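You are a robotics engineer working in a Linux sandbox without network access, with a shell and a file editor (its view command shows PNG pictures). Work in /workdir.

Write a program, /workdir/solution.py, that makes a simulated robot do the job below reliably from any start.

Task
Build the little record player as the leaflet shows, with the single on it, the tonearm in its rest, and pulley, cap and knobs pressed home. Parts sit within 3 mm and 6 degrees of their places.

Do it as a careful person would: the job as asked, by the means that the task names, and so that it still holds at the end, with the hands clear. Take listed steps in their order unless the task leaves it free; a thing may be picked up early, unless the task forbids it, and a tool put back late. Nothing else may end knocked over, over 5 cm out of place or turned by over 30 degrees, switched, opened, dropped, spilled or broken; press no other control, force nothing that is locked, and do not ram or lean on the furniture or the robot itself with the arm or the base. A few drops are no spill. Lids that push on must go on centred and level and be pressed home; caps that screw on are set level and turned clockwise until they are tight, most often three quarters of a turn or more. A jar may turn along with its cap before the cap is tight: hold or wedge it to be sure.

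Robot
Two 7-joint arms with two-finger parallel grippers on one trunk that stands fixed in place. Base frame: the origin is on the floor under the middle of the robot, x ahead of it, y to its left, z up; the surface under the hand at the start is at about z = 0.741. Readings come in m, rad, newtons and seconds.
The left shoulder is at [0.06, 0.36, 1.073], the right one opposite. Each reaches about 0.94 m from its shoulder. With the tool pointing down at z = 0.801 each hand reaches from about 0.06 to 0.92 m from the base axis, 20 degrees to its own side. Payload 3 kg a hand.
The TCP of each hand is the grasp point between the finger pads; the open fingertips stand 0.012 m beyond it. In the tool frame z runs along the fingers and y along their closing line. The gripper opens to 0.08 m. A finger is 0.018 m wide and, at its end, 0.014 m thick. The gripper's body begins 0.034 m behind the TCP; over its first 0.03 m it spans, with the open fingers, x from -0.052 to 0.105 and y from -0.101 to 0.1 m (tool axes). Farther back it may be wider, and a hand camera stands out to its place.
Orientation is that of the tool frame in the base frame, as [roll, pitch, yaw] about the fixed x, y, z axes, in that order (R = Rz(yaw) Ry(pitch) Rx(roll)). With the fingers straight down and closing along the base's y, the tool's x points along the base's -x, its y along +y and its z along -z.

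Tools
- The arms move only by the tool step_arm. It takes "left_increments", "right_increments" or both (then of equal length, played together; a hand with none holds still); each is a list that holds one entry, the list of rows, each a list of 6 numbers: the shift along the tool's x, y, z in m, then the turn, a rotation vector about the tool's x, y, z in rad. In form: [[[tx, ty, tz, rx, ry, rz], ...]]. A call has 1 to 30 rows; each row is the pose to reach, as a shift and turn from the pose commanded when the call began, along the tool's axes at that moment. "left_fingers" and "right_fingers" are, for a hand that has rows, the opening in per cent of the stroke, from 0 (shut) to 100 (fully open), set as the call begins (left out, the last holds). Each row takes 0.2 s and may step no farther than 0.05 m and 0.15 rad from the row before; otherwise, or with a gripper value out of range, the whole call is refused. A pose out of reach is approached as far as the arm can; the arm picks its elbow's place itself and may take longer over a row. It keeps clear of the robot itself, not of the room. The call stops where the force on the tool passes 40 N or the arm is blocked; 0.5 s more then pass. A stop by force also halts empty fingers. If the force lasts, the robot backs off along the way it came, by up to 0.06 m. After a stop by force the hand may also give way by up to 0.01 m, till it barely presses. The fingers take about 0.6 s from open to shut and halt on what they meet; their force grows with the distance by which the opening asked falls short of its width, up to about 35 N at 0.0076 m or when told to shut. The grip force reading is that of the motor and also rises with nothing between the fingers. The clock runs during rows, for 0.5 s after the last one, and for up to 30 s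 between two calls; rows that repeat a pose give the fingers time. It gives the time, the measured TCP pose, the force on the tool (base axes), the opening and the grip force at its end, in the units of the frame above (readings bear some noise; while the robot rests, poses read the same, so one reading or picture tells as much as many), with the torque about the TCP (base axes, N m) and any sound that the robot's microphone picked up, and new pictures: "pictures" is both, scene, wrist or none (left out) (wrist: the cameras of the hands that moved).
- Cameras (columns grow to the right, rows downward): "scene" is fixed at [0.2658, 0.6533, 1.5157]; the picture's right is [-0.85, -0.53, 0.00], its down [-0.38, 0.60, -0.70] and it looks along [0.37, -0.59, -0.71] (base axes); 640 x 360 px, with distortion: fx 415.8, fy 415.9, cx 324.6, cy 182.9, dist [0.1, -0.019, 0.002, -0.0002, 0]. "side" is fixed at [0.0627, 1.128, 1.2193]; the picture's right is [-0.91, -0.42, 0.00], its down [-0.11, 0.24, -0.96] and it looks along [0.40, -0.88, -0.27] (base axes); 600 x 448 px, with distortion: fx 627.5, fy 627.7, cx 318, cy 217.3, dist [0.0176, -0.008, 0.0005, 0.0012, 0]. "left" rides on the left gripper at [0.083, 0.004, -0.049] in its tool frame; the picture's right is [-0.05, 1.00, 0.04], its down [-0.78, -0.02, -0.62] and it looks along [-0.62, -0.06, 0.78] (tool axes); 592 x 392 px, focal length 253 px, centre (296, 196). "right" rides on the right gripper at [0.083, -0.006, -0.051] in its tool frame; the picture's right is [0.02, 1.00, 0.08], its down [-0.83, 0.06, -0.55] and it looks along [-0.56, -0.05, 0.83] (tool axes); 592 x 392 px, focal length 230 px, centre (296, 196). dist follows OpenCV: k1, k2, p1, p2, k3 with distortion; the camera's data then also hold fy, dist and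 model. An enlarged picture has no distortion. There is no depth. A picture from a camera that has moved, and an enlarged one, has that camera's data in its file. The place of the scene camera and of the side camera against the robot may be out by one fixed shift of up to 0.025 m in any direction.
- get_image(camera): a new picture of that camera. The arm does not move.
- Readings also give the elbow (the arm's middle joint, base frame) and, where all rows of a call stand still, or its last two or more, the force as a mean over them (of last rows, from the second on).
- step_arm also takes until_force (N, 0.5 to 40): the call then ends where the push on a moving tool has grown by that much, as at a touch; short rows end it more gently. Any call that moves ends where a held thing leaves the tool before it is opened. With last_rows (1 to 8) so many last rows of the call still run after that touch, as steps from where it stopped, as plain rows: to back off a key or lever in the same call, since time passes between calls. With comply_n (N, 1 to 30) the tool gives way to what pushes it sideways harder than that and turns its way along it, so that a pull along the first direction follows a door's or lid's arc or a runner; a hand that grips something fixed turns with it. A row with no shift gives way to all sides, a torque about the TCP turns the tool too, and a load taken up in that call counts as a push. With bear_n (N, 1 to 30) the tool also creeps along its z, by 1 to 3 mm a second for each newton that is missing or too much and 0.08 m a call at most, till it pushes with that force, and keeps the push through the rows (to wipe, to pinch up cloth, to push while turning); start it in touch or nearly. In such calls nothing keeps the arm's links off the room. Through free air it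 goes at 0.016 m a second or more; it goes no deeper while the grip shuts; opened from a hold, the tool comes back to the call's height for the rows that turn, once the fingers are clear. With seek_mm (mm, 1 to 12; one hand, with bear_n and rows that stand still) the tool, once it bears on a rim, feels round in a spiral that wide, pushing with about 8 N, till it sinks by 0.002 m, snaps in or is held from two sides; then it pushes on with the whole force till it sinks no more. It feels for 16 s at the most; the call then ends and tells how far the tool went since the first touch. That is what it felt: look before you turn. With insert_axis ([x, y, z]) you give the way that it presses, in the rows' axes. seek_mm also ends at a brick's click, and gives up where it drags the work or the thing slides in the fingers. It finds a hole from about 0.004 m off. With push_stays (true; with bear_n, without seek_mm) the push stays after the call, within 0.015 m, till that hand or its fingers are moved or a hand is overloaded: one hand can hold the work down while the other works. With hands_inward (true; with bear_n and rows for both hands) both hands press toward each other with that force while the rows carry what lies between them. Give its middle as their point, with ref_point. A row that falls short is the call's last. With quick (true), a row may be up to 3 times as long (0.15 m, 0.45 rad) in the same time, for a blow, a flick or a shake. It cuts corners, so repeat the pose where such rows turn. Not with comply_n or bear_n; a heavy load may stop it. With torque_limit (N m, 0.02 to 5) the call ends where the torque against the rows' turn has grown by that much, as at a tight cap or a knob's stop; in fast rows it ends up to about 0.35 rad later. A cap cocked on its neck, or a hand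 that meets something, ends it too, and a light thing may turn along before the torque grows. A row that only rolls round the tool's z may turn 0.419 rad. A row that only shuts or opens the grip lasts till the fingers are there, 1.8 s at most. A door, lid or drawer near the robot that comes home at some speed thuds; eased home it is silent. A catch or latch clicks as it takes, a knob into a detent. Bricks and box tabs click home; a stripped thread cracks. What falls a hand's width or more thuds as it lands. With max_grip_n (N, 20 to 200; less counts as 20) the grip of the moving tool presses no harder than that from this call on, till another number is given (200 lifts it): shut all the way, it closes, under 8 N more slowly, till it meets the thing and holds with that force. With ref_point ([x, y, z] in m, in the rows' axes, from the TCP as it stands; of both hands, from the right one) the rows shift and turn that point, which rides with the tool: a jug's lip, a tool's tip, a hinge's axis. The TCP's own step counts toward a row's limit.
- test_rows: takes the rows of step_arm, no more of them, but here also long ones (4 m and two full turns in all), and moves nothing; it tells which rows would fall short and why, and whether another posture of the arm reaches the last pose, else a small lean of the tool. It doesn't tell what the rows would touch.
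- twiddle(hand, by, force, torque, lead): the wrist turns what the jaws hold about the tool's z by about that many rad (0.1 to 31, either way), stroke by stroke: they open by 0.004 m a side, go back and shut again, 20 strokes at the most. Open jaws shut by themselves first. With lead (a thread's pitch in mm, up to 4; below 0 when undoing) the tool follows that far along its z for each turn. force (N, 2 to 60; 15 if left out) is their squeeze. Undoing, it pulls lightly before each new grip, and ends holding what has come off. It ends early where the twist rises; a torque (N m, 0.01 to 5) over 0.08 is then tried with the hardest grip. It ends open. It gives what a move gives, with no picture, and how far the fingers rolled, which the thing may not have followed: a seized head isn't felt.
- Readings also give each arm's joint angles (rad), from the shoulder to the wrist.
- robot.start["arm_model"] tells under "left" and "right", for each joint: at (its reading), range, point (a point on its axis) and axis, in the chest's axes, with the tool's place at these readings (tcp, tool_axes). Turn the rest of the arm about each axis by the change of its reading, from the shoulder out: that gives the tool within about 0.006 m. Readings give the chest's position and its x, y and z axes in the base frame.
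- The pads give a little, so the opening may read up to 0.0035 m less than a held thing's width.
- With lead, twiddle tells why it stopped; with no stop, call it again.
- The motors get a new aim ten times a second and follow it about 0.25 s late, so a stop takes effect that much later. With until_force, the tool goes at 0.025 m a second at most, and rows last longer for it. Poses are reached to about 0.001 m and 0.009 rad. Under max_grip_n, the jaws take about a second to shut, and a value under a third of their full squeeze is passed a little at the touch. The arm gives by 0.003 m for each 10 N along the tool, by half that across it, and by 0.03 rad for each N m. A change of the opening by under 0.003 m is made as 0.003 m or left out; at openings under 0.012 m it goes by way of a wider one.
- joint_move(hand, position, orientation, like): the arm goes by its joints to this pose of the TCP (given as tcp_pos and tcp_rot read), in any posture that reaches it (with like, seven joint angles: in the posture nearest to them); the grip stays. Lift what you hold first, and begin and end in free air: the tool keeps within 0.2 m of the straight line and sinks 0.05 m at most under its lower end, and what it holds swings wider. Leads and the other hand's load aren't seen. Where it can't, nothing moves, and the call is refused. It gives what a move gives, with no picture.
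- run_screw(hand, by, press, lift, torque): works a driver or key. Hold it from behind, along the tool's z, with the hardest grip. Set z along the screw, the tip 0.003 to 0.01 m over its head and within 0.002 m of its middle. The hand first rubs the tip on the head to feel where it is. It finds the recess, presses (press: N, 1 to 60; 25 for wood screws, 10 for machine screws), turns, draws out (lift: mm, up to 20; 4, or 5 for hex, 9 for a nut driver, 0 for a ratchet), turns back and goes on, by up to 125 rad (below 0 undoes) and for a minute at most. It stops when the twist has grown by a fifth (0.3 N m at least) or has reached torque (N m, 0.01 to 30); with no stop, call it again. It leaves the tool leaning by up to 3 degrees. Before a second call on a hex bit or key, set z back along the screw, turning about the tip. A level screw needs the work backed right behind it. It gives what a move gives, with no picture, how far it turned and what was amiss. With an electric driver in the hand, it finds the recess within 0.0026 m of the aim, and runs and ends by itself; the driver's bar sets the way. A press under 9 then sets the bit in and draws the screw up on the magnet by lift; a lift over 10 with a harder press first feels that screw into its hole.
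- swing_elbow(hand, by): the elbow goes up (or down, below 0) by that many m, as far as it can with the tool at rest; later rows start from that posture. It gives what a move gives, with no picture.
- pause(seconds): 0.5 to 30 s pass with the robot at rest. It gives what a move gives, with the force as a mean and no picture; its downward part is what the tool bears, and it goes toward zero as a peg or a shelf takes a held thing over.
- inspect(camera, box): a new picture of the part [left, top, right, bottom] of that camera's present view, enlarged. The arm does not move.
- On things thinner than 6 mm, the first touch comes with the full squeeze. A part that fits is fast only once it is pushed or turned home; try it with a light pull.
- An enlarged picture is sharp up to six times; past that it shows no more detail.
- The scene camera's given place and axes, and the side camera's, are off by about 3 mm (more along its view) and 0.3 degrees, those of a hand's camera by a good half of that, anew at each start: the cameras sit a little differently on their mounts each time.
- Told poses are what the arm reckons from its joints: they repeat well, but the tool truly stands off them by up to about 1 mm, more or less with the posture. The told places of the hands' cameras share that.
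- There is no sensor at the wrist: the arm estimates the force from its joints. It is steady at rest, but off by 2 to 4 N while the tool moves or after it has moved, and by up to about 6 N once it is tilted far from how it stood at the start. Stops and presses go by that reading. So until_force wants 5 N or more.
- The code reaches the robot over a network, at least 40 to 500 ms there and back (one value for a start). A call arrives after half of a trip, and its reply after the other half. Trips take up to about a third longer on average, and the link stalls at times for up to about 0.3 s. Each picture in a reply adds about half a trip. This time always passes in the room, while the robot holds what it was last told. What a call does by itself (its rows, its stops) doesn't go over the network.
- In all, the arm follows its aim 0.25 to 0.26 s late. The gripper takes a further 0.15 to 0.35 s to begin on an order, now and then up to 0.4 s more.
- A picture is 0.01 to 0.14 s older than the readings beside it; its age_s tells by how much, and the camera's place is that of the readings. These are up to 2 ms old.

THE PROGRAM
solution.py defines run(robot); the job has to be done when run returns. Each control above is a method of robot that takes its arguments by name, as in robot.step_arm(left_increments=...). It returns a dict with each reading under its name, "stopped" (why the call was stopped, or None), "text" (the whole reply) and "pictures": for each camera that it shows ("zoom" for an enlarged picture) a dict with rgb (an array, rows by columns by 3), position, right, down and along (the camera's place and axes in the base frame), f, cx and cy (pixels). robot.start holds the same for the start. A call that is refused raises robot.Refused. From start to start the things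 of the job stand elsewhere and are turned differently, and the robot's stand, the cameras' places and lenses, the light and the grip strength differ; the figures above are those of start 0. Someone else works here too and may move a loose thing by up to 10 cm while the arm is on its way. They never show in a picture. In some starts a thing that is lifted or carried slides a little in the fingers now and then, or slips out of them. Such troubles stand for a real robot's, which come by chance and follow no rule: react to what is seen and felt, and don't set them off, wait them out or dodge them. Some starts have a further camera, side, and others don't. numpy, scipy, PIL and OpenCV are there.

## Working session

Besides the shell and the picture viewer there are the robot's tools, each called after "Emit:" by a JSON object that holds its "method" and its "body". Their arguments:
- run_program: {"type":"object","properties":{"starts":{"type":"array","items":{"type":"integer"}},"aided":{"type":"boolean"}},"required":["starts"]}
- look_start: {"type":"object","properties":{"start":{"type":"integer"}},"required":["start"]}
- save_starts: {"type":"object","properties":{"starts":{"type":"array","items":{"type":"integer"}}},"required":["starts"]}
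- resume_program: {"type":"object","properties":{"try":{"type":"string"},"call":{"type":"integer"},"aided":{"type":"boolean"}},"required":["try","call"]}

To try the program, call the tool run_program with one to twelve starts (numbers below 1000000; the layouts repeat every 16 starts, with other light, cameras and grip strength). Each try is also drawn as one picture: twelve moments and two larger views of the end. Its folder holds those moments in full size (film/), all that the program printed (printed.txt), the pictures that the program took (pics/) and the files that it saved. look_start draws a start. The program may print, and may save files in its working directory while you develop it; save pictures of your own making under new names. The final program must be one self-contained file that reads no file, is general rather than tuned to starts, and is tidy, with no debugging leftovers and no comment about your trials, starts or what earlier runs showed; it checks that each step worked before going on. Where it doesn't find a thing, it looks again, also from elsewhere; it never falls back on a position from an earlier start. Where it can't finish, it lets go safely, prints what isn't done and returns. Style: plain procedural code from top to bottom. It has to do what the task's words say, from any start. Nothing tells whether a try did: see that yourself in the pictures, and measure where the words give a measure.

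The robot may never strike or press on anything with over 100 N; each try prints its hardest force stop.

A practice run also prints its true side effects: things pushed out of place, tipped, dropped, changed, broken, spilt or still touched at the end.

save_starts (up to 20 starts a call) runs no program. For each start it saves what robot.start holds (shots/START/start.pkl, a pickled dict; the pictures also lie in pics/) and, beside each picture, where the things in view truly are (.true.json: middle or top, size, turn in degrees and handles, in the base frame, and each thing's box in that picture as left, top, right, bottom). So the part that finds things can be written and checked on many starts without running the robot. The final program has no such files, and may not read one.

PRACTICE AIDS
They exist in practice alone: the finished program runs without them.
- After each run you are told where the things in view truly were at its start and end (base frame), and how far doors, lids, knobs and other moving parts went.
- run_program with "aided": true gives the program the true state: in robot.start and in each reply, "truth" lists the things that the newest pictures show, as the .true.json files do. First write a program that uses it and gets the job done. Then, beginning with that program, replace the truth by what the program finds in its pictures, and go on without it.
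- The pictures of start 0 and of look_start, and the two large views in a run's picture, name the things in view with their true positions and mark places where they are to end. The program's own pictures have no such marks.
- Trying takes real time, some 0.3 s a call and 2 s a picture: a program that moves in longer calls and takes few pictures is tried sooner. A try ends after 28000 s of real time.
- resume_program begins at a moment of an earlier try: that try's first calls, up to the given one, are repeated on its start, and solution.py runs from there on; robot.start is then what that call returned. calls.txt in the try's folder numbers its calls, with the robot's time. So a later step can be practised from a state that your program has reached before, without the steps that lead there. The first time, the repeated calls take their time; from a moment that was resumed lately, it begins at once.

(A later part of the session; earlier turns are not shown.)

```bash
cd /workdir && cat src/50_camera.py src/60_find.py
```

```text
# ---------------------------------------------------------------- hand cameras

def cover(view, points):
    """Marks the part of a picture that a convex lump hides."""
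    hull = cv2.convexHull(np.rint(project(view, points)).astype(np.int32))
    cv2.fillConvexPoly(view['open'], hull, 0)
    cv2.polylines(view['open'], [hull], True, 0, 2 + int(0.012 * view['f']))


def camera_pose(picture):
    left, _, right = np.linalg.svd(np.c_[picture['right'], picture['down'], picture['along']])
    return frame(picture['position'], left @ right)


def view_of(picture, pose, width, correction):
    view = {'rgb': picture['rgb'], 'pose': camera_pose(picture) @ correction, 'f': picture['f'], 'blurs': {},
            'centre': np.array([picture['cx'], picture['cy']]) - 0.5, 'open': np.zeros(picture['rgb'].shape[:2], np.uint8)}
    view['edges'] = edge_field(blurred(view, 1.0))
    view['open'][3:-3, 3:-3] = 255
    cover(view, placed(pose, lattice((-0.024, 0.024), (-0.102, 0.102), (-0.034, -0.07))))
    for levels in (FINGER[:2, 0], FINGER[1:3, 0], FINGER[2:, 0]):
        for lump in finger_points(width, levels, 2):
            cover(view, placed(pose, lump))
    return view


def snap(robot, hand, points):
    """A picture from a hand's camera, enlarged as far as it still shows these points."""
    camera = WORLD['camera'][hand]
    size = camera['size']
    spots = np.clip(project({**camera, 'pose': tool(hand) @ camera['mount']}, points), 0, size)
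    half = size / 2 * np.clip(((np.ptp(spots, axis=0) + 12) / size).max(), 1 / 6, 1)
    middle = np.clip((spots.min(0) + spots.max(0)) / 2, half, size - half)
    box = np.rint([middle - half, middle + half]).astype(int).ravel().tolist()
    picture = robot.inspect(camera=hand, box=box)['pictures']['zoom']
    return {**view_of(picture, tool(hand), opening(hand), camera['correction']), 'hand': hand}


def eye_at(hand, place, axes):
    """The tool pose that puts the hand's camera at this place."""
    return frame(place - axes @ WORLD['camera'][hand]['mount'][:3, 3], axes)


def look_at(robot, points, height, attempt=0, thing=None):
    """Two pictures of these points from side by side; later attempts come from other directions."""
    centre, heights = (points.min(0) + points.max(0)) / 2, height_map(thing)
    solid, body = widened(height_map(), 0.015), hand_points(0.08)
    options = []
    for hand, swing, back in itertools.product(SIDES, wrapped(circling(8)), (0.3, 0.0, 0.6)):
        eyes = [centre + yawed(swing) @ [-back * height, side * 0.065, height] for side in (-1, 1)]
        poses = [eye_at(hand, eye, pointing(swing, 0.42 - np.arctan(back))) for eye in eyes]
        cost = (3 * np.mean([hidden(eye, points, heights) for eye in eyes]) + 0.5 * abs(back - 0.3)
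                + (0.1 + 0.3 * min(attempt, 1)) * abs(wrapped(swing - 2.0 * attempt)) + 0.5 * apart(poses[0], tool(hand))
                - SIDES[hand] * centre[1] + 50 * any(sunk(solid, placed(pose, body)) > -0.02 for pose in poses))
        options.append((cost, hand, sorted(poses, key=lambda pose: apart(pose, tool(hand)))))
    views = []
    for _ in range(3):
        _, hand, poses = min(options, key=lambda option: option[0] + strain(option[1], *option[2]))
        views = []
        for pose in poses:
            arrived = travel(robot, hand, pose)
            if opening(hand) < 0.075:
                set_fingers(robot, hand, 0.08)
            views.append(snap(robot, hand, points))
            if not arrived and not near(tool(hand), pose, 0.03, 0.2):
                break
        else:
            break
    return views


def colour_misfit(kind, pose, views, heights):
    """How far a small part's colour lies outside what its kind may have."""
    points = placed(pose, WORLD['scale'] * np.vstack([SHAPES[kind]['points'] * share for share in (0.6, 0.8, 0.9)]))
    tones = np.vstack([(sample(view['rgb'], project(view, points))[in_sight(view, points, heights)] + 1.0)
                       / WORLD['camera'][view['hand']]['grey'] for view in views])
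    if kind not in COLOURS or len(tones) < 10:
        return 0.0
    red, green, blue = np.log(np.median(tones, 0))
    colour = np.array([max(red, green, blue), red - green, green - blue])
    return np.abs(colour - np.clip(colour, *np.transpose(COLOURS[kind]))) @ [0.3, 0.6, 0.6]


# ---------------------------------------------------------------- finding things

def patch(centre, x, y):
    """The corners of a level rectangle with these half sides."""
    return centre + lattice((-x, x), (-y, y), [0])


def scan(kind, views, centre, yaws, half, cell, heights=None):
    """The best match for a large, level thing within half of centre, as (score, pose)."""
    guesses = [(kind, frame(centre, yawed(yaw))) for yaw in yaws]
    scores, shares = sum(sweep(view, guesses, half, cell, heights) for view in views)
    scores /= np.maximum(shares, 0.6 * len(views))
    which, *shift = np.unravel_index(scores.argmax(), scores.shape)
    return scores.max(), shifted(guesses[which][1], np.r_[np.array(shift) - round(half / cell), 0] * cell)


def sightings(robot, hand):
    """Pictures of the plinth from many sides and distances, each with the pose that it shows."""
    plinth, solid, seen = the('plinth')['pose'], widened(height_map(), 0.02), []
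    for swing, lean, distance in ((0, 0.15, 0.36), (0, 0.1, 0.18), (1.2, 0.3, 0.18), (1.2, -0.2, 0.34), (-1.2, -0.2, 0.34),
                                  (-1.2, -0.1, 0.19), (-2.4, 0.2, 0.18), (-2.4, 0.75, 0.34)):
        axes = pointing(bearing(hand, plinth[:3, 3]) + SIDES[hand] * swing, lean)
        goal = eye_at(hand, plinth[:3, 3] - distance * axes @ unit(np.array([-0.42, 0, 1])), axes)
        if strain(hand, goal) > 50 or sunk(solid, placed(goal, hand_points(0.08))) > -0.01:
            continue
        travel(robot, hand, goal)
        view = snap(robot, hand, placed(plinth, patch(0, 0.16, 0.125)))
        poses = [scan('plinth', [view], plinth[:3, 3] + rise * UP, [heading(plinth)], 0.03, 0.003)[1] for rise in (-0.01, 0, 0.01)]
        score, pose = best_fit('plinth', poses, [view], 0.008, (0.02, 0.02, 0.02, 0.01, 0.01, 0.05))
        log('calib', hand, swing, lean, distance, pose, agreement('plinth', pose, [view]))  #D
        dev_draw('cal', [view], [('plinth', pose)], None)  #D
        seen.append((score, {**view, 'blurs': {}}, pose))
    return [(view, pose) for score, view, pose in seen if score > max(0.35, 0.75 * max(map(first, seen)))]


def calibrate(seen):
    """Works out the plinth's pose, the kit's scale and the errors of the cameras' mounts from the sightings."""
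    plinth, marks = the('plinth'), lattice((-100, 100), (-70, 70), [0])

    def unpacked(x):
        corrections = {hand: frame(error[:3], turn(error[3:])) for hand, error in zip(SIDES, x[5:].reshape(2, 6))}
        return plinth['pose'] @ frame(x[:3], yawed(x[3])), WORLD['scale'] * (1 + x[4]), corrections

    def errors(x):
        pose, scale, corrections = unpacked(x)
        misses = [np.cross(placed(relative(view['pose'] @ corrections[view['hand']], pose), scale * marks),
                           unit(placed(relative(view['pose'], shown), WORLD['scale'] * marks))) for view, shown in seen]
        return np.r_[np.ravel(misses) / 0.0005, x[5:] / np.tile([0.002, 0.002, 0.004, 0.004, 0.004, 0.004], 2)]

    if any(sum(view['hand'] == hand for view, _ in seen) < 4 for hand in SIDES):
        return False
    result = least_squares(errors, np.zeros(17), x_scale=0.001, loss='soft_l1')
    log('calibrated', (result.x[5:] * 1000).round(1), 'worst', np.abs(result.fun).max(), *unpacked(result.x)[:1], unpacked(result.x)[1] * 1000)  #D
    if np.abs(result.fun).max() > 8:
        return False
    plinth['pose'], WORLD['scale'], corrections = unpacked(result.x)
    for hand in SIDES:
        WORLD['camera'][hand]['correction'] = corrections[hand]
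    return True


def sight_plinth(robot, centre):
    """The plinth's rough pose from high over a spot, or None."""
    for attempt, shift in enumerate((0, 0.2, -0.2, 0)):
        spot = centre + [0, shift, 0]
        views = look_at(robot, patch(spot, 0.25, 0.4), 0.42, attempt)
        _, pose = scan('plinth', views[:1], spot, circling(120), 0.35, 0.005)
        pose = fit('plinth', pose, views[:1], 0.012, (0.02, 0.02, 0.03, 0, 0, 0.1))
        log('plinth', pose, agreement('plinth', pose, views[:1]))  #D
        if agreement('plinth', pose, views[:1]) > 0.3:
            return pose
    return None


def find_bench(robot):
    """Finds the plinth, calibrates both cameras on it, and finds the board under it and the leaflet behind it."""
    for _ in range(3):
        pose = sight_plinth(robot, np.array([0.6, 0, WORLD['table'] + 0.055]))
        if pose is None:
            return False
        WORLD['things'] = [{'kind': 'plinth', 'pose': pose}]
        if calibrate([sighting for hand in SIDES for sighting in sightings(robot, hand)]):
            break
    else:
        return False
    plinth = the('plinth')['pose']
    centre = plinth[:3, 3] - 46 * WORLD['scale'] * UP
    WORLD['table'] = centre[2] - 10 * WORLD['scale']
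    heights, views = height_map(), []
    for hand, side in SIDES.items():
        travel(robot, hand, eye_at(hand, centre + [-0.14, 0.15 * side, 0.45], pointing(0, 0.2)))
        views.append(snap(robot, hand, patch(centre, 0.3, 0.55)))
    _, pose = scan('board', views, centre, heading(plinth) + np.arange(-0.7, 0.7, 0.015), 0.2, 0.005, heights)
    pose = fit('board', pose, views, 0.008, (0.02, 0.02, 0, 0, 0, 0.05), heights)
    log('board', pose, agreement('board', pose, views, heights))  #D
    WORLD['things'].append({'kind': 'board', 'pose': pose})
    felt = placed(pose, lattice(np.linspace(-0.35, 0.35, 60), np.linspace(-0.13, 0.13, 20), [0]))
    for view in views:
        tones = sample(view['rgb'], project(view, felt))[in_sight(view, felt, heights)]
        WORLD['camera'][view['hand']]['grey'] = np.median(tones, 0) + 1
    behind = np.r_[placed(plinth, [-0.13, 0.22, 0])[:2], WORLD['table']]
    yaws = heading(plinth) + np.arange(-0.6, 0.6, 0.025)
    score, place, kind = max(((*scan(kind, views, behind, yaws, 0.18, 0.005, heights), kind) for kind in LEAFLETS), key=first)
    log(kind, score, place)  #D
    if score > 0.3:
        WORLD['things'].append({'kind': kind, 'pose': place})
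    return agreement('board', pose, views, heights) > 0.25


def blob_contrast(view, grid, cell):
    """How far the colour at each spot differs from all that lies round it, at any of the small parts' sizes."""
    image = sample(blurred(view, 1.0), project(view, grid)) @ np.float32([[0.58, 2, 1.1], [0.58, -2, 1.1], [0.58, 0, -2.2]])
    best = 0
    for radius in np.array([0.0065, 0.01, 0.015, 0.022]) / cell:
        soft = cv2.GaussianBlur(image, (0, 0), 0.22 * radius)
        way = unit(soft - cv2.GaussianBlur(image, (0, 0), 0.8 * radius))
        ring = [np.roll(soft, shift, (0, 1)) for shift in np.rint(radius * around(12)[:, :2]).astype(int)]
        best = np.maximum(best, np.min([((soft - other) * way).sum(2) for other in ring], 0))
    return best


def blobs(views, centre):
    """Spots round centre where a small part may lie, as (score, pose)."""
    cell, heights = 0.0015, height_map()
    grid = centre + np.dstack(np.meshgrid(np.arange(-0.17, 0.17, cell), np.arange(-0.24, 0.24, cell), [0.0], indexing='ij'))
    grid[..., 2] = cv2.morphologyEx(height_at(heights, grid), cv2.MORPH_OPEN, np.ones((31, 31), np.uint8)) + 0.012
    total, count = 0, 0
    for view in views:
        seen = in_sight(view, grid, heights)
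        contrast = cv2.dilate(blob_contrast(view, grid, cell) * seen, np.ones((7, 7), np.uint8))
        total, count = total + np.log1p(contrast / 10) * seen, count + seen
    scores = cv2.GaussianBlur(total / (count + 0.2), (0, 0), 2)
    peaks = np.argwhere((scores == cv2.dilate(scores, np.ones((19, 19), np.uint8))) & (scores > 1.0))
    for kinds, doubt in ((('platter', 'single'), 0.5), (LEAFLETS, 9)):
        bare = height_map(*(thing for thing in WORLD['things'] if thing['kind'] in kinds))
        scores -= doubt * (height_at(widened(heights - bare, 0.006), grid) > 0)
    return [(scores[i, j], frame(grid[i, j])) for i, j in peaks if scores[i, j] > 1.0]


def attitudes(kind, pose):
    """The ways a small part can lie, or those close to a large part's rough pose."""
    if kind == 'rest':
        return [yawed(a) @ turn(tip) for tip in ((0, 0, 0), (np.pi / 2, 0, 0), (0, np.pi / 2, 0)) for a in circling(24)]
    if kind in COLOURS:
        return [yawed(a) @ turn([0, tip, 0]) for tip, count in ((0, 1), (0.35, 8), (0.72, 16), (np.pi / 2, 24), (np.pi, 1))
                for a in circling(count)]
    if kind == 'tonearm':
        return [yawed(heading(pose) + a) @ turn([tip, 0, 0]) for a in (-0.04, -0.02, 0, 0.02, 0.04)
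                for tip in (-0.1, -0.05, 0, 0.05, 0.1, 0.15)]
    return [turn(tip) @ yawed(heading(pose)) for tip in [0 * UP, *(0.1 * around(6)), *(0.22 * around(10))]]


def identify(views, spot, kinds, heights):
    """Which of these kinds lies at a spot and how, as (score, kind, pose)."""
    guesses = [(kind, frame(spot[:3, 3], axes)) for kind in kinds for axes in attitudes(kind, spot)]
    cell = 0.0007 if kinds[0] in COLOURS else 0.0012
    maps = [sweep(view, guesses, 30 * cell, cell, heights) for view in views]
    maps = [scores / np.maximum(shares, 0.6) for scores, shares in maps]
    best, shifts = np.full(len(guesses), -np.inf), np.zeros((len(guesses), 3))
    for rise in np.arange(-0.016, 0.018, 0.002):
        rays = [spot[:3, 3] - view['pose'][:3, 3] for view in views]
        scores = sum(np.roll(one, np.rint(rise * ray[:2] / ray[2] / cell).astype(int), (1, 2))
                     for one, ray in zip(maps, rays)).reshape(len(guesses), -1)
        better = scores.max(1) > best
        shifts[better, :2] = (np.c_[np.unravel_index(scores[better].argmax(1), (61, 61))] - 30) * cell
        shifts[better, 2], best[better] = rise, scores[better].max(1)
    results = []
    for kind in kinds:
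        for k in [k for k in np.argsort(-best) if guesses[k][0] == kind][:2]:
            pose = fit(kind, shifted(guesses[k][1], shifts[k]), views, 3 * cell, (0.004,) * 3 + (0.2,) * 3, heights)
            results.append(judged(kind, pose, views, heights))
    _, kind, pose = max(results, key=lambda result: result[0])
    if kind in COLOURS:
        pose = fit(kind, upended(pose), views, 0.0015, (0.002,) * 3 + (0.1,) * 3, heights)
        results.append(judged(kind, pose, views, heights))
    results.sort(key=lambda result: -result[0])  #D
    log('identify', results[0][2], *['%s%.2f' % (r[1][:4], r[0]) for r in results[:5]], dev_error(*results[0][1:]))  #D
    dev_draw('id', views, [results[0][1:]], heights)  #D
    return max(results, key=lambda result: result[0])


def upended(pose):
    return pose @ frame(axes=turn([np.pi, 0, 0]))


def judged(kind, pose, views, heights):
    """A match as (score, kind, pose); a part is taken to stand on its head only where that shows clearly."""
    score = agreement(kind, pose, views, heights) - colour_misfit(kind, pose, views, heights)
    pose = upended(pose) if kind in EITHER_WAY_UP and pose[2, 2] < 0 else pose
    return score - 0.08 * (pose[2, 2] < -0.5), kind, pose


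def examine(robot, spot, kinds, attempt=0, thing=None):
    """Looks closely at a spot; returns the thing that lies there, if it is of one of these kinds."""
    points = spot[:3, 3] + 0.028 * around(12) if kinds[0] in COLOURS else extent({'kind': kinds[0], 'pose': spot})
    views = look_at(robot, points, 0.17 if kinds[0] in COLOURS else 0.21, attempt, thing)
    score, kind, pose = identify(views, spot, kinds, height_map(thing, the('board')))
    return {'kind': kind, 'pose': pose} if score > 0.42 else None


def claimed(pose):
    """Whether a spot is on a pin, a stand or a small feature of something that is known already."""
    return any(np.ptp(lump[:, :2], axis=0).max() < 0.045 and np.linalg.norm(lump.mean(0)[:2] - pose[:2, 3]) < 0.014
               for thing in WORLD['things'] for lump in lumps(thing['kind'], thing['pose']))


def missing():
    kinds = [kind for kind, _ in STEPS]
    for thing in WORLD['things']:
        if thing['kind'] in kinds:
            kinds.remove(thing['kind'])
    return kinds


def search(robot, centres, attempt):
    """Looks over the table round these spots, then closely at whatever may be a missing part."""
    log('SEARCH', len(centres), attempt, missing())  #D
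    surveys = [(look_at(robot, patch(centre, 0.14, 0.21), 0.34, attempt), centre) for centre in centres]
    for kind, height, yaws in (('platter', 8, circling(20, 2 * np.pi / 3)), ('single', 30, [0]), ('tonearm', 19, circling(144))):
        if kind in missing():
            heights = height_map(the('board'))
            leads = [scan(kind, views, centre + height * WORLD['scale'] * UP, yaws, 0.22, 0.0025, heights)
                     for views, centre in surveys]
            log('leads', kind, np.round([lead[0] for lead in leads], 2))  #D
            for score, spot in sorted(leads, key=lambda lead: -lead[0])[:3]:
                found = score > 0.2 and kind in missing() and examine(robot, spot, [kind], attempt)
                if found:
                    WORLD['things'].append(found)
    leads = [(score - 0.4 * sum(apart(spot, other) < 0.014 for other in WORLD['blanks']), spot)
             for survey in surveys for score, spot in blobs(*survey)]
    tried, patience = [], 5 + 2 * attempt
    for score, spot in sorted(leads, key=first, reverse=True):
        if not patience or not set(missing()) & set(COLOURS):
            break
        if claimed(spot) or any(apart(spot, other) < 0.014 for other in tried):
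            continue
        log('blob', score, spot)  #D
        tried.append(spot)
        found = examine(robot, spot, list(COLOURS), attempt)
        if found and found['kind'] in missing() and not claimed(found['pose']):
            WORLD['things'].append(found)
        else:
            WORLD['blanks'].append(spot)
            patience -= 1


def search_table(robot, attempt):
    spots = [(-0.36, -0.14), (-0.36, 0.08), (0, 0.08), (0, -0.14), (0.36, -0.14), (0.36, 0.08)]
    search(robot, placed(the('board')['pose'], (1 + 0.15 * attempt) * np.c_[spots, np.zeros(6)]), attempt)


def forget(thing):
    WORLD['things'] = [other for other in WORLD['things'] if other is not thing]


def locate(robot, thing):
    """Measures a part anew, searching for it if it is no longer where it was; tells whether it was found."""
    kind, last = thing['kind'], thing['pose']
    for attempt in range(2):
        found = examine(robot, last, [kind], attempt, thing)
        if found:
            thing['pose'] = found['pose']
            return True
    forget(thing)
    for attempt in range(4):
        known = len(WORLD['things'])
        if attempt:
            search_table(robot, attempt - 1)
        else:
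            search(robot, [np.r_[last[:2, 3], the('board')['pose'][2, 3]]], 0)
        for found in WORLD['things'][known:]:
            if found['kind'] == kind:
                forget(found)
                thing['pose'] = found['pose']
                WORLD['things'].append(thing)
                return True
    return False


def move_plinth(pose):
    """Notes a new pose of the plinth; what is mounted on it goes along."""
    change = pose @ np.linalg.inv(the('plinth')['pose'])
    for thing in WORLD['things']:
        if thing['kind'] == 'plinth' or thing.get('mounted'):
            thing['pose'] = change @ thing['pose']


def snap_past_load(robot, hand, points):
    view = snap(robot, hand, points)
    for lump in lumps(WORLD['held']['kind'], tool(hand) @ WORLD['held']['grip']):
        cover(view, lump)
    return view


def plinth_in_place(robot, hand, thing):
    """Measures the plinth past a held part; tells whether it is where it was, and else looks for it from higher up."""
    plinth, heights = the('plinth')['pose'], height_map(the('plinth'), thing)
    views = [snap_past_load(robot, hand, patch(seat_of(thing)[:3, 3], 0.1, 0.1))]
    score, pose = best_fit('plinth', [plinth], views, 0.004, (0.004, 0.004, 0.0002, 0, 0, 0.01), heights)
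    log('plinth', score, (pose - plinth)[:3, 3] * 1000, np.degrees(heading(pose) - heading(plinth)))  #D
    dev_draw('plinth', views, [('plinth', pose)], heights)  #D
    if score > 0.3:
        move_plinth(shifted(pose, (plinth - pose)[2, 3] * UP))
        return True
    travel(robot, hand, eye_at(hand, plinth[:3, 3] + [-0.1, 0, 0.34], pointing(0, 0.1)))
    views = [snap_past_load(robot, hand, patch(plinth[:3, 3], 0.28, 0.28))]
    _, pose = scan('plinth', views, plinth[:3, 3], heading(plinth) + np.arange(-0.7, 0.7, 0.02), 0.14, 0.003)
    move_plinth(best_fit('plinth', [plinth, pose], views, 0.006, (0.01, 0.01, 0, 0, 0, 0.05))[1])
    log('REFIND', the('plinth')['pose'])  #D
    return False
```

```bash
cd /workdir && cat src/70_plan.py src/80_handle.py
```

```text
# ---------------------------------------------------------------- choosing grips

def sizes(thing):
    return WORLD['scale'] * np.array(SIZES[thing['kind']])


def seat_of(thing):
    return the('plinth')['pose'] @ frame(WORLD['scale'] * np.array(thing['seat']))


def room(thing):
    """The height map without a thing, as it is and with two margins."""
    heights = height_map(thing)
    return [heights, widened(heights, 0.003), widened(heights, 0.009)]


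def crowding(maps, points):
    """A cost for a hand that comes close to other things, prohibitive where it would meet them."""
    depths = np.array([sunk(heights, points) for heights in maps])
    return np.clip(depths / 0.002, 0, 1) @ [40, 3, 1] + 2000 * max(depths[0], 0)


def leaning(pose):
    return np.pi - tilt(pose)


def closing_lines(thing):
    """The directions along which the fingers can close on a part, as (direction, width there, cost)."""
    kind, (x, y, z), width = thing['kind'], thing['pose'][:3, :3].T, sizes(thing)[0]
    if kind == 'tonearm':
        return [(x, width, 0)]
    if kind == 'rod':
        return [(turn(roll * y) @ x, width, 0) for roll in np.linspace(-0.4, 0.4, 11)]
    if kind != 'rest' and abs(z[2]) > 0.97:
        return [(unit(np.cross(z, way)), width, 0) for way in around(24)[:12]]
    over_corners = [(way, np.ptp(extent(thing) @ way), 14) for way in around(24)[:12]]
    if kind == 'rest':
        return [(line, size, 0) for line, size in ((y, width), (x, 1.5 * width)) if abs(line[2]) < 0.72] + over_corners
    return [(unit(np.cross(z, UP)), width, 0)] + [(z, -2 * sizes(thing)[3], 0)] * int(abs(z[2]) < 0.2) + over_corners


def handholds(thing):
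    """Where a part can be gripped, as (cost, piece); the tonearm also offers its rod."""
    distances = (25, 35, 50, 60) if thing['kind'] == 'tonearm' else ()
    return [(0, thing)] + [(y / 8, {'kind': 'rod', 'pose': thing['pose'] @ frame([0, -y * WORLD['scale'], 0])})
                           for y in distances]


def grips(thing, maps):
    """Ways to take a part, as (cost, hand, tool pose, opening to come down with)."""
    pose, (_, low, high, _, _) = thing['pose'], sizes(thing)
    band = placed(pose, np.outer(np.arange(low, high, 0.0005), UP))
    if pose[2, 2] > 0.97:
        slides = np.unique(np.maximum(high + np.array([-0.002, 0.001, 0.004, 0.006]), low + 0.013))
    else:
        slides = np.unique(np.maximum(low + np.array([0.008, 0.012, 0.015, 0.018]), 0))
    ways = []
    for (line, width, base), side in itertools.product(closing_lines(thing), (1, -1)):
        ahead = unit(np.cross(line, np.cross(line, UP)))
        level = np.c_[side * np.cross(line, ahead), side * line, ahead]
        square = np.arctan2(*(-pose[:3, 2] @ level)[::2])
        leans = square + np.array([-0.3, -0.15, 0, 0.15, 0.3, 0.6]) if pose[2, 2] > 0.97 else np.arange(-0.56, 0.85, 0.08)
        for gap in (0.014, 0.007):
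            points = hand_points(width + gap)
            for lean, slide in itertools.product(leans, slides if abs(line @ pose[:3, 2]) < 0.5 else [0]):
                goal = frame(placed(pose, slide * UP), level @ turn([0, lean, 0]))
                goal = shifted(goal, UP * np.clip(sunk(maps[0], placed(goal, points)) + 0.001, 0, 0.014))
                x, _, z = 1000 * placed(np.linalg.inv(goal), band).T
                contact = 0.5 * np.sum((abs(x) < 7.5) & (z > -6.5) & (z < 11) & (abs(x) + z < 17))
                if contact >= 2.5:
                    cost = base + crowding(maps, placed(goal, points)) + 20 / contact + 2 * leaning(goal) + 0.01 / gap
                    ways += [(cost + strain(hand, goal, shifted(goal, 0.04 * UP)), hand, goal, width + gap) for hand in SIDES]
    return ways


def seatings(thing, hand, grip, maps):
    """Tool poses that put a part, held at grip in the tool's frame, into its seat, as (cost, pose)."""
    seat, points, ways = seat_of(thing), hand_points(sizes(thing)[0] + 0.008), []
    inward = unit(the('plinth')['pose'][:3, 3] - seat[:3, 3])
    for angle in circling({'tonearm': 1, 'rest': 2}.get(thing['kind'], 24)):
        goal = seat @ frame(axes=yawed(angle)) @ np.linalg.inv(grip)
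        if leaning(goal) < 0.5:
            ways.append((strain(hand, goal, shifted(goal, 0.05 * UP)) + crowding(maps, placed(goal, points))
                         + 6 * leaning(goal) + 0.2 * (1 + goal[:3, 0] @ inward), goal))
    return ways


def free_spots(thing, heights):
    """Open, flat spots on the felt or the plinth from which a hand can take a part to its seat, as (cost, place)."""
    seat, spots = seat_of(thing)[:3, 3], []
    need = np.linalg.norm(extent(thing) - thing['pose'][:3, 3], axis=1).max() + 0.012
    for base in (the('board')['pose'], the('plinth')['pose']):
        flat = np.abs(heights - base[2, 3]) < 0.001
        clear = cv2.distanceTransform(flat.astype(np.uint8), cv2.DIST_L2, 5) * MAP_CELL
        for spot in placed(base, lattice(np.arange(-0.36, 0.37, 0.015), np.arange(-0.15, 0.16, 0.015), [0])):
            if height_at(clear, spot) > min(need, 0.05):
                onward = min(strain(hand, *(frame(p, pointing(bearing(hand, p), -0.3)) for p in (spot, seat))) for hand in SIDES)
                way = np.linalg.norm(spot - seat) + np.linalg.norm(spot - thing['pose'][:3, 3])
                spots.append((onward + 2 * way + 60 * max(need + 0.025 - height_at(clear, spot), 0), spot))
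    chosen = []
    for cost, spot in sorted(spots, key=lambda item: item[0]):
        if len(chosen) < 8 and all(np.linalg.norm(spot - other) > 0.07 for _, other in chosen):
            chosen.append((cost, spot))
    return chosen


def settling(thing):
    """The tilt from which a part that is let go still rights itself, with a margin."""
    return 0.5 * np.arctan2(sizes(thing)[0], -2 * sizes(thing)[3])


def stopovers(thing, hand, grip, maps, spots):
    """Tool poses that set a held part down for a new grip, upright if possible and else on its side."""
    width, _, _, foot, _ = sizes(thing)
    points, body, ways = hand_points(max(width, -2 * foot) + 0.008), np.vstack(lumps(thing['kind'], grip)), []
    leans = np.arange(-0.8, 0.81, 0.04)
    tilts = np.array([tilt(frame(axes=pointing(0, lean)) @ grip) for lean in leans])
    choices = {(leans[k], 8 + 6 * tilts[k]) for limit in (0.5, 0.65, 0.81)
               for k in [np.argmin(tilts + 9 * (abs(leans) > limit))] if tilts[k] < settling(thing)}
    if not choices:
        k = np.argmin(abs(tilts - np.pi / 2) + 0.1 * abs(leans) + 9 * (leans < -0.5))
        choices = {(leans[k], 16 + 20 * abs(tilts[k] - np.pi / 2))}
    for (lean, base), (extra, spot), yaw in itertools.product(choices, spots, circling(12)):
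        goal = frame(spot - pointing(yaw, lean) @ grip[:3, 3], pointing(yaw, lean))
        goal = shifted(goal, UP * (spot[2] - placed(goal, body)[:, 2].min()))
        cost = base + extra + strain(hand, goal) + crowding(maps, placed(goal, points))
        cost += 30 * (sunk(maps[0], extent({**thing, 'pose': goal @ grip})) > 0.003)
        if base >= 16:
            following = frame(spot + 0.016 * UP, pointing(np.arctan2(*(goal @ grip)[1::-1, 2]), 0.7))
            cost += crowding(maps, placed(following, points)) + min(strain(other, following) for other in SIDES)
        ways.append((cost, goal))
    return ways


def cheapest(ways, start):
    return min([(cost + 0.3 * np.linalg.norm(difference(start, goal)[3:]), goal) for cost, goal in ways]
               + [(np.inf, start)], key=first)


def destination(thing, hand, start, grip, maps, spots, may_seat=True):
    """Where best to take a part from the tool pose start, as (cost, tool pose, whether that is its seat)."""
    direct = (*cheapest(seatings(thing, hand, grip, maps) if may_seat else [], start), True)
    if direct[0] < 9:
        return direct
    return min(direct, (*cheapest(stopovers(thing, hand, grip, maps, spots), start), False), key=first)


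def choose_grip(thing):
    """The grip that is best together with what has to follow it, as (hand, tool pose, opening), or None."""
    maps, ways = room(thing), []
    spots = free_spots(thing, maps[0])
    for extra, piece in handholds(thing):
        for cost, hand, goal, width in grips(piece, maps):
            cost += extra + 0.1 * abs(heading(goal))
            cost += sum(3 * (goal[:3, 1] @ other[:3, 1]) ** 4 for other in thing['tried'] if apart(goal, other) < 0.01)
            askew = leaning(relative(goal, thing['pose']))
            ways.append((cost + 8 * (askew > 0.5) + 8 * (askew > 0.8 + settling(thing)), cost, hand, goal, width))
    best, chosen = 70, None
    for least, cost, hand, goal, width in sorted(ways, key=first)[:250]:
        if least > best - 0.5:
            break
        cost += destination(thing, hand, goal, relative(goal, thing['pose']), maps, spots)[0]
        if cost < best:
            best, chosen = cost, (hand, goal, width)
    log('grip', thing['kind'], best, *(chosen or ()))  #D
    return chosen


# ---------------------------------------------------------------- handling a part with one hand

# The ways a part can slip between the pads: shifts and turns in the tool's axes.
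SLIPS = np.vstack([np.c_[lattice(np.linspace(-0.005, 0.005, 5), [0], np.linspace(-0.005, 0.01, 7)), np.zeros((35, 3))],
                   np.c_[np.zeros((16, 3)), np.kron([[-0.36], [-0.24], [-0.14], [-0.06], [0.06], [0.14], [0.24], [0.36]], np.eye(3)[1:])]])


def release(robot, hand):
    """Opens the fingers a little and draws the hand back."""
    follow(robot, {hand: [tool(hand)] * 3}, width=max(opening(hand), 0.008) + 0.009)
    WORLD['held'] = None
    back = aim(hand) @ frame(-0.02 * UP)
    follow(robot, {hand: [back, shifted(back, 0.02 * UP)]}, step=0.012)


def unmoved(robot, hand, thing):
    """A last look at a part from over it; tells whether it still lies there."""
    kind, heights = thing['kind'], height_map(thing, the('board'))
    views = [snap(robot, hand, np.vstack([extent(thing), patch(thing['pose'][:3, 3], 0.025, 0.025)]))]
    score, pose = best_fit(kind, [thing['pose']], views, 0.002, (0.002, 0.002, 0.0002, 0, 0, 0.02), heights)
    log('before grip', score, (pose - thing['pose'])[:3, 3] * 1000, dev_error(kind, pose))  #D
    dev_draw('pre', views, [(kind, pose)], heights)  #D
    if drawn(views[0], kind, thing['pose'], heights)[3] < 0.3:
        return True
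    if score < 0.3 or apart(pose, thing['pose']) > 0.004:
        return False
    thing['pose'] = pose
    return True


def take(robot, thing, hand, goal, width):
    """Grips a part and lifts it clear; tells whether it is between the fingers."""
    before = thing['pose']
    thing['tried'].append(goal)
    if not travel(robot, hand, shifted(goal, (0.03 - sizes(thing)[3]) * UP)) or not unmoved(robot, hand, thing):
        return False
    goal = shifted(goal, (thing['pose'] - before)[:3, 3])
    set_fingers(robot, hand, width)
    way_down = [shifted(goal, height * UP) for height in (0.028, 0.022, 0.016, 0.012, 0.008, 0.004, 0.002, 0)]
    if not follow(robot, {hand: way_down}, step=0.007, until_force=9) and not near(tool(hand), goal, 0.002, 0.03):
        log('BLOCKED')  #D
        follow(robot, {hand: [shifted(goal, 0.04 * UP)]})
        return False
    set_fingers(robot, hand, 0)
    if not width - 0.019 < opening(hand) < width - 0.004:
        log('EMPTY')  #D
        release(robot, hand)
        return False
    thing.update(grip=relative(tool(hand), thing['pose']), match=0.7, tried=[])
    WORLD['held'] = thing
    follow(robot, {hand: [shifted(aim(hand), 0.025 * UP)]}, step=0.006)
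    return True


def measure_grip(robot, hand, thing):
    """Measures how a part sits in the fingers now; if it matches worse than before, it may have slipped."""
    kind, axes, play = thing['kind'], tool(hand)[:3, :3], (0.002,) * 3 + (0.08,) * 3
    expected = thing['pose'] = tool(hand) @ thing['grip']
    views = [snap(robot, hand, np.vstack([extent(thing), patch(expected[:3, 3], 0.024, 0.024)]))]
    score, pose = best_fit(kind, [expected], views, 0.002, play)
    scores = [score]  #D
    for size in (1, 0.4) if score < 0.88 * thing['match'] else ():
        slipped = [frame(pose[:3, 3] + axes @ slip[:3], turn(axes @ slip[3:]) @ pose[:3, :3]) for slip in size * SLIPS]
        score, pose = max((score, pose), best_fit(kind, slipped, views, 0.002, play), key=lambda result: result[0] + 0.04 * (result[1] is pose))
        scores.append(score)  #D
    log('held', np.round(scores, 2), 'change', (relative(tool(hand), pose) - thing['grip'])[:3, 3] * 1000, np.degrees(axes.T @ expected[:3, :3] @ difference(expected, pose)[3:]), dev_error(kind, pose))  #D
    dev_draw('held', views, [(kind, pose)], None)  #D
    if score > 0.3:
        thing.update(pose=pose, grip=relative(tool(hand), pose), match=max(score, 0.6))


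def lower(robot, hand, goal, heights, force=9):
    """Lowers a hand through these heights over a pose till it meets something; returns the height that is left."""
    follow(robot, {hand: [shifted(goal, height * UP) for height in heights]}, until_force=force)
    return (tool(hand) - goal)[2, 3]


def insert(robot, hand, goal, rise, spiral):
    """Lowers a held part onto its pin by feel, from rise over its seat, where it meets the pin; tells whether it went on."""
    follow(robot, {hand: [shifted(goal, (rise + 0.006) * UP), shifted(goal, (rise + 0.003) * UP)]}, step=0.01)
    left = lower(robot, hand, goal, np.r_[rise + np.arange(0.002, -0.004, -0.001), np.arange(rise - 0.005, 0, -0.002), 0])
    if left > 0.004 and not empty(hand):
        log('MET at', left * 1000, 'rise', rise * 1000)  #D
        left = lower(robot, hand, goal, np.r_[np.arange(left, 0, -0.001), 0], 14)
    if left > 0.004 and not empty(hand):
        follow(robot, {hand: [aim(hand)] * 5}, bear_n=10, seek_mm=spiral, insert_axis=(-UP @ aim(hand)[:3, :3]).tolist())
        log('SEEK', (tool(hand) - goal)[:3, 3] * 1000)  #D
        left = lower(robot, hand, goal, np.r_[np.arange((tool(hand) - goal)[2, 3], 0, -0.002), 0])
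    log('down to', (tool(hand) - goal)[:3, 3] * 1000)  #D
    if left > 0.004:
        follow(robot, {hand: [shifted(aim(hand), (rise + 0.014 - left) * UP)]}, step=0.005)
    return left <= 0.004


def carry(robot, hand, thing):
    """Takes a held part to its seat, or else to a spot where it can be gripped anew, and lets go of it."""
    spots, tries = free_spots(thing, height_map(thing)), 0
    for moves in range(12):
        if empty(hand):
            break
        measure_grip(robot, hand, thing)
        cost, goal, seated = destination(thing, hand, tool(hand), thing['grip'], room(thing), spots, tries < 3 and moves < 9)
        log('destination', cost, goal, seated)  #D
        _, _, _, foot, top = sizes(thing)
        rise = top - foot - WORLD['scale'] * thing['seat'][2] if seated else 0.005
        if cost > 100:
            break
        if not near(tool(hand), shifted(goal, (rise + 0.014) * UP), 0.012, 0.15):
            travel(robot, hand, shifted(goal, (rise + 0.014) * UP))
            continue
        if not seated:
            lower(robot, hand, goal, np.arange(0.012, 0.002, -0.003))
            break
        tries, on_plinth = tries + 1, relative(the('plinth')['pose'], goal)
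        spiral = 1 if thing['kind'] == 'weight' else 2 + tries
        if plinth_in_place(robot, hand, thing) and insert(robot, hand, the('plinth')['pose'] @ on_plinth, rise, spiral):
            break
    put_down(robot, hand, thing)


def put_down(robot, hand, thing):
    """Lets go of a part once it has come down on what is under it; one that has fallen is expected there, too."""
    body = extent({**thing, 'pose': tool(hand) @ thing['grip']})
    gap = 0 if near(tool(hand) @ thing['grip'], seat_of(thing), 0.006, 3.2) else -sunk(height_map(thing), body)
    if empty(hand):
        log('LOST', tool(hand))  #D
        thing['pose'] = shifted(tool(hand) @ thing['grip'], -gap * UP)
    else:
        if gap > 0:
            lower(robot, hand, aim(hand), -np.r_[np.arange(0, gap, 0.003), gap + 0.0005])
        thing['pose'] = tool(hand) @ thing['grip']
    release(robot, hand)


def press(robot, thing, force):
    """Presses a part down with the shut fingertips; tells whether it took that force."""
    maps, points = room(thing), hand_points(0)
    top, sink = placed(thing['pose'], -sizes(thing)[3] * UP), (thing['pose'] - seat_of(thing))[2, 3] * UP
    goals = [frame(top, pointing(yaw, lean)) @ frame([0.005 * np.sign(lean), 0, -0.012])
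             for yaw in circling(24) for lean in (-0.3, -0.15, 0, 0.15, 0.3)]
    _, hand, goal = min(((strain(hand, goal) + 0.2 * abs(heading(goal)) + apart(tool(hand), goal) + 12 * leaning(goal)
                          + crowding(maps, placed(goal, points) - sink), hand, goal)
                         for hand in SIDES for goal in goals), key=first)
    if not travel(robot, hand, shifted(goal, 0.05 * UP)):
        return False
    set_fingers(robot, hand, 0)
    follow(robot, {hand: [shifted(goal, 0.004 * UP)]}, step=0.015)
    pressed = not follow(robot, {hand: [shifted(goal, -0.02 * UP)]}, step=0.00125, until_force=force)
    log('pressed', (tool(hand) - goal)[:3, 3] * 1000)  #D
    follow(robot, {hand: [shifted(aim(hand), 0.05 * UP)]}, step=0.015)
    return pressed
```

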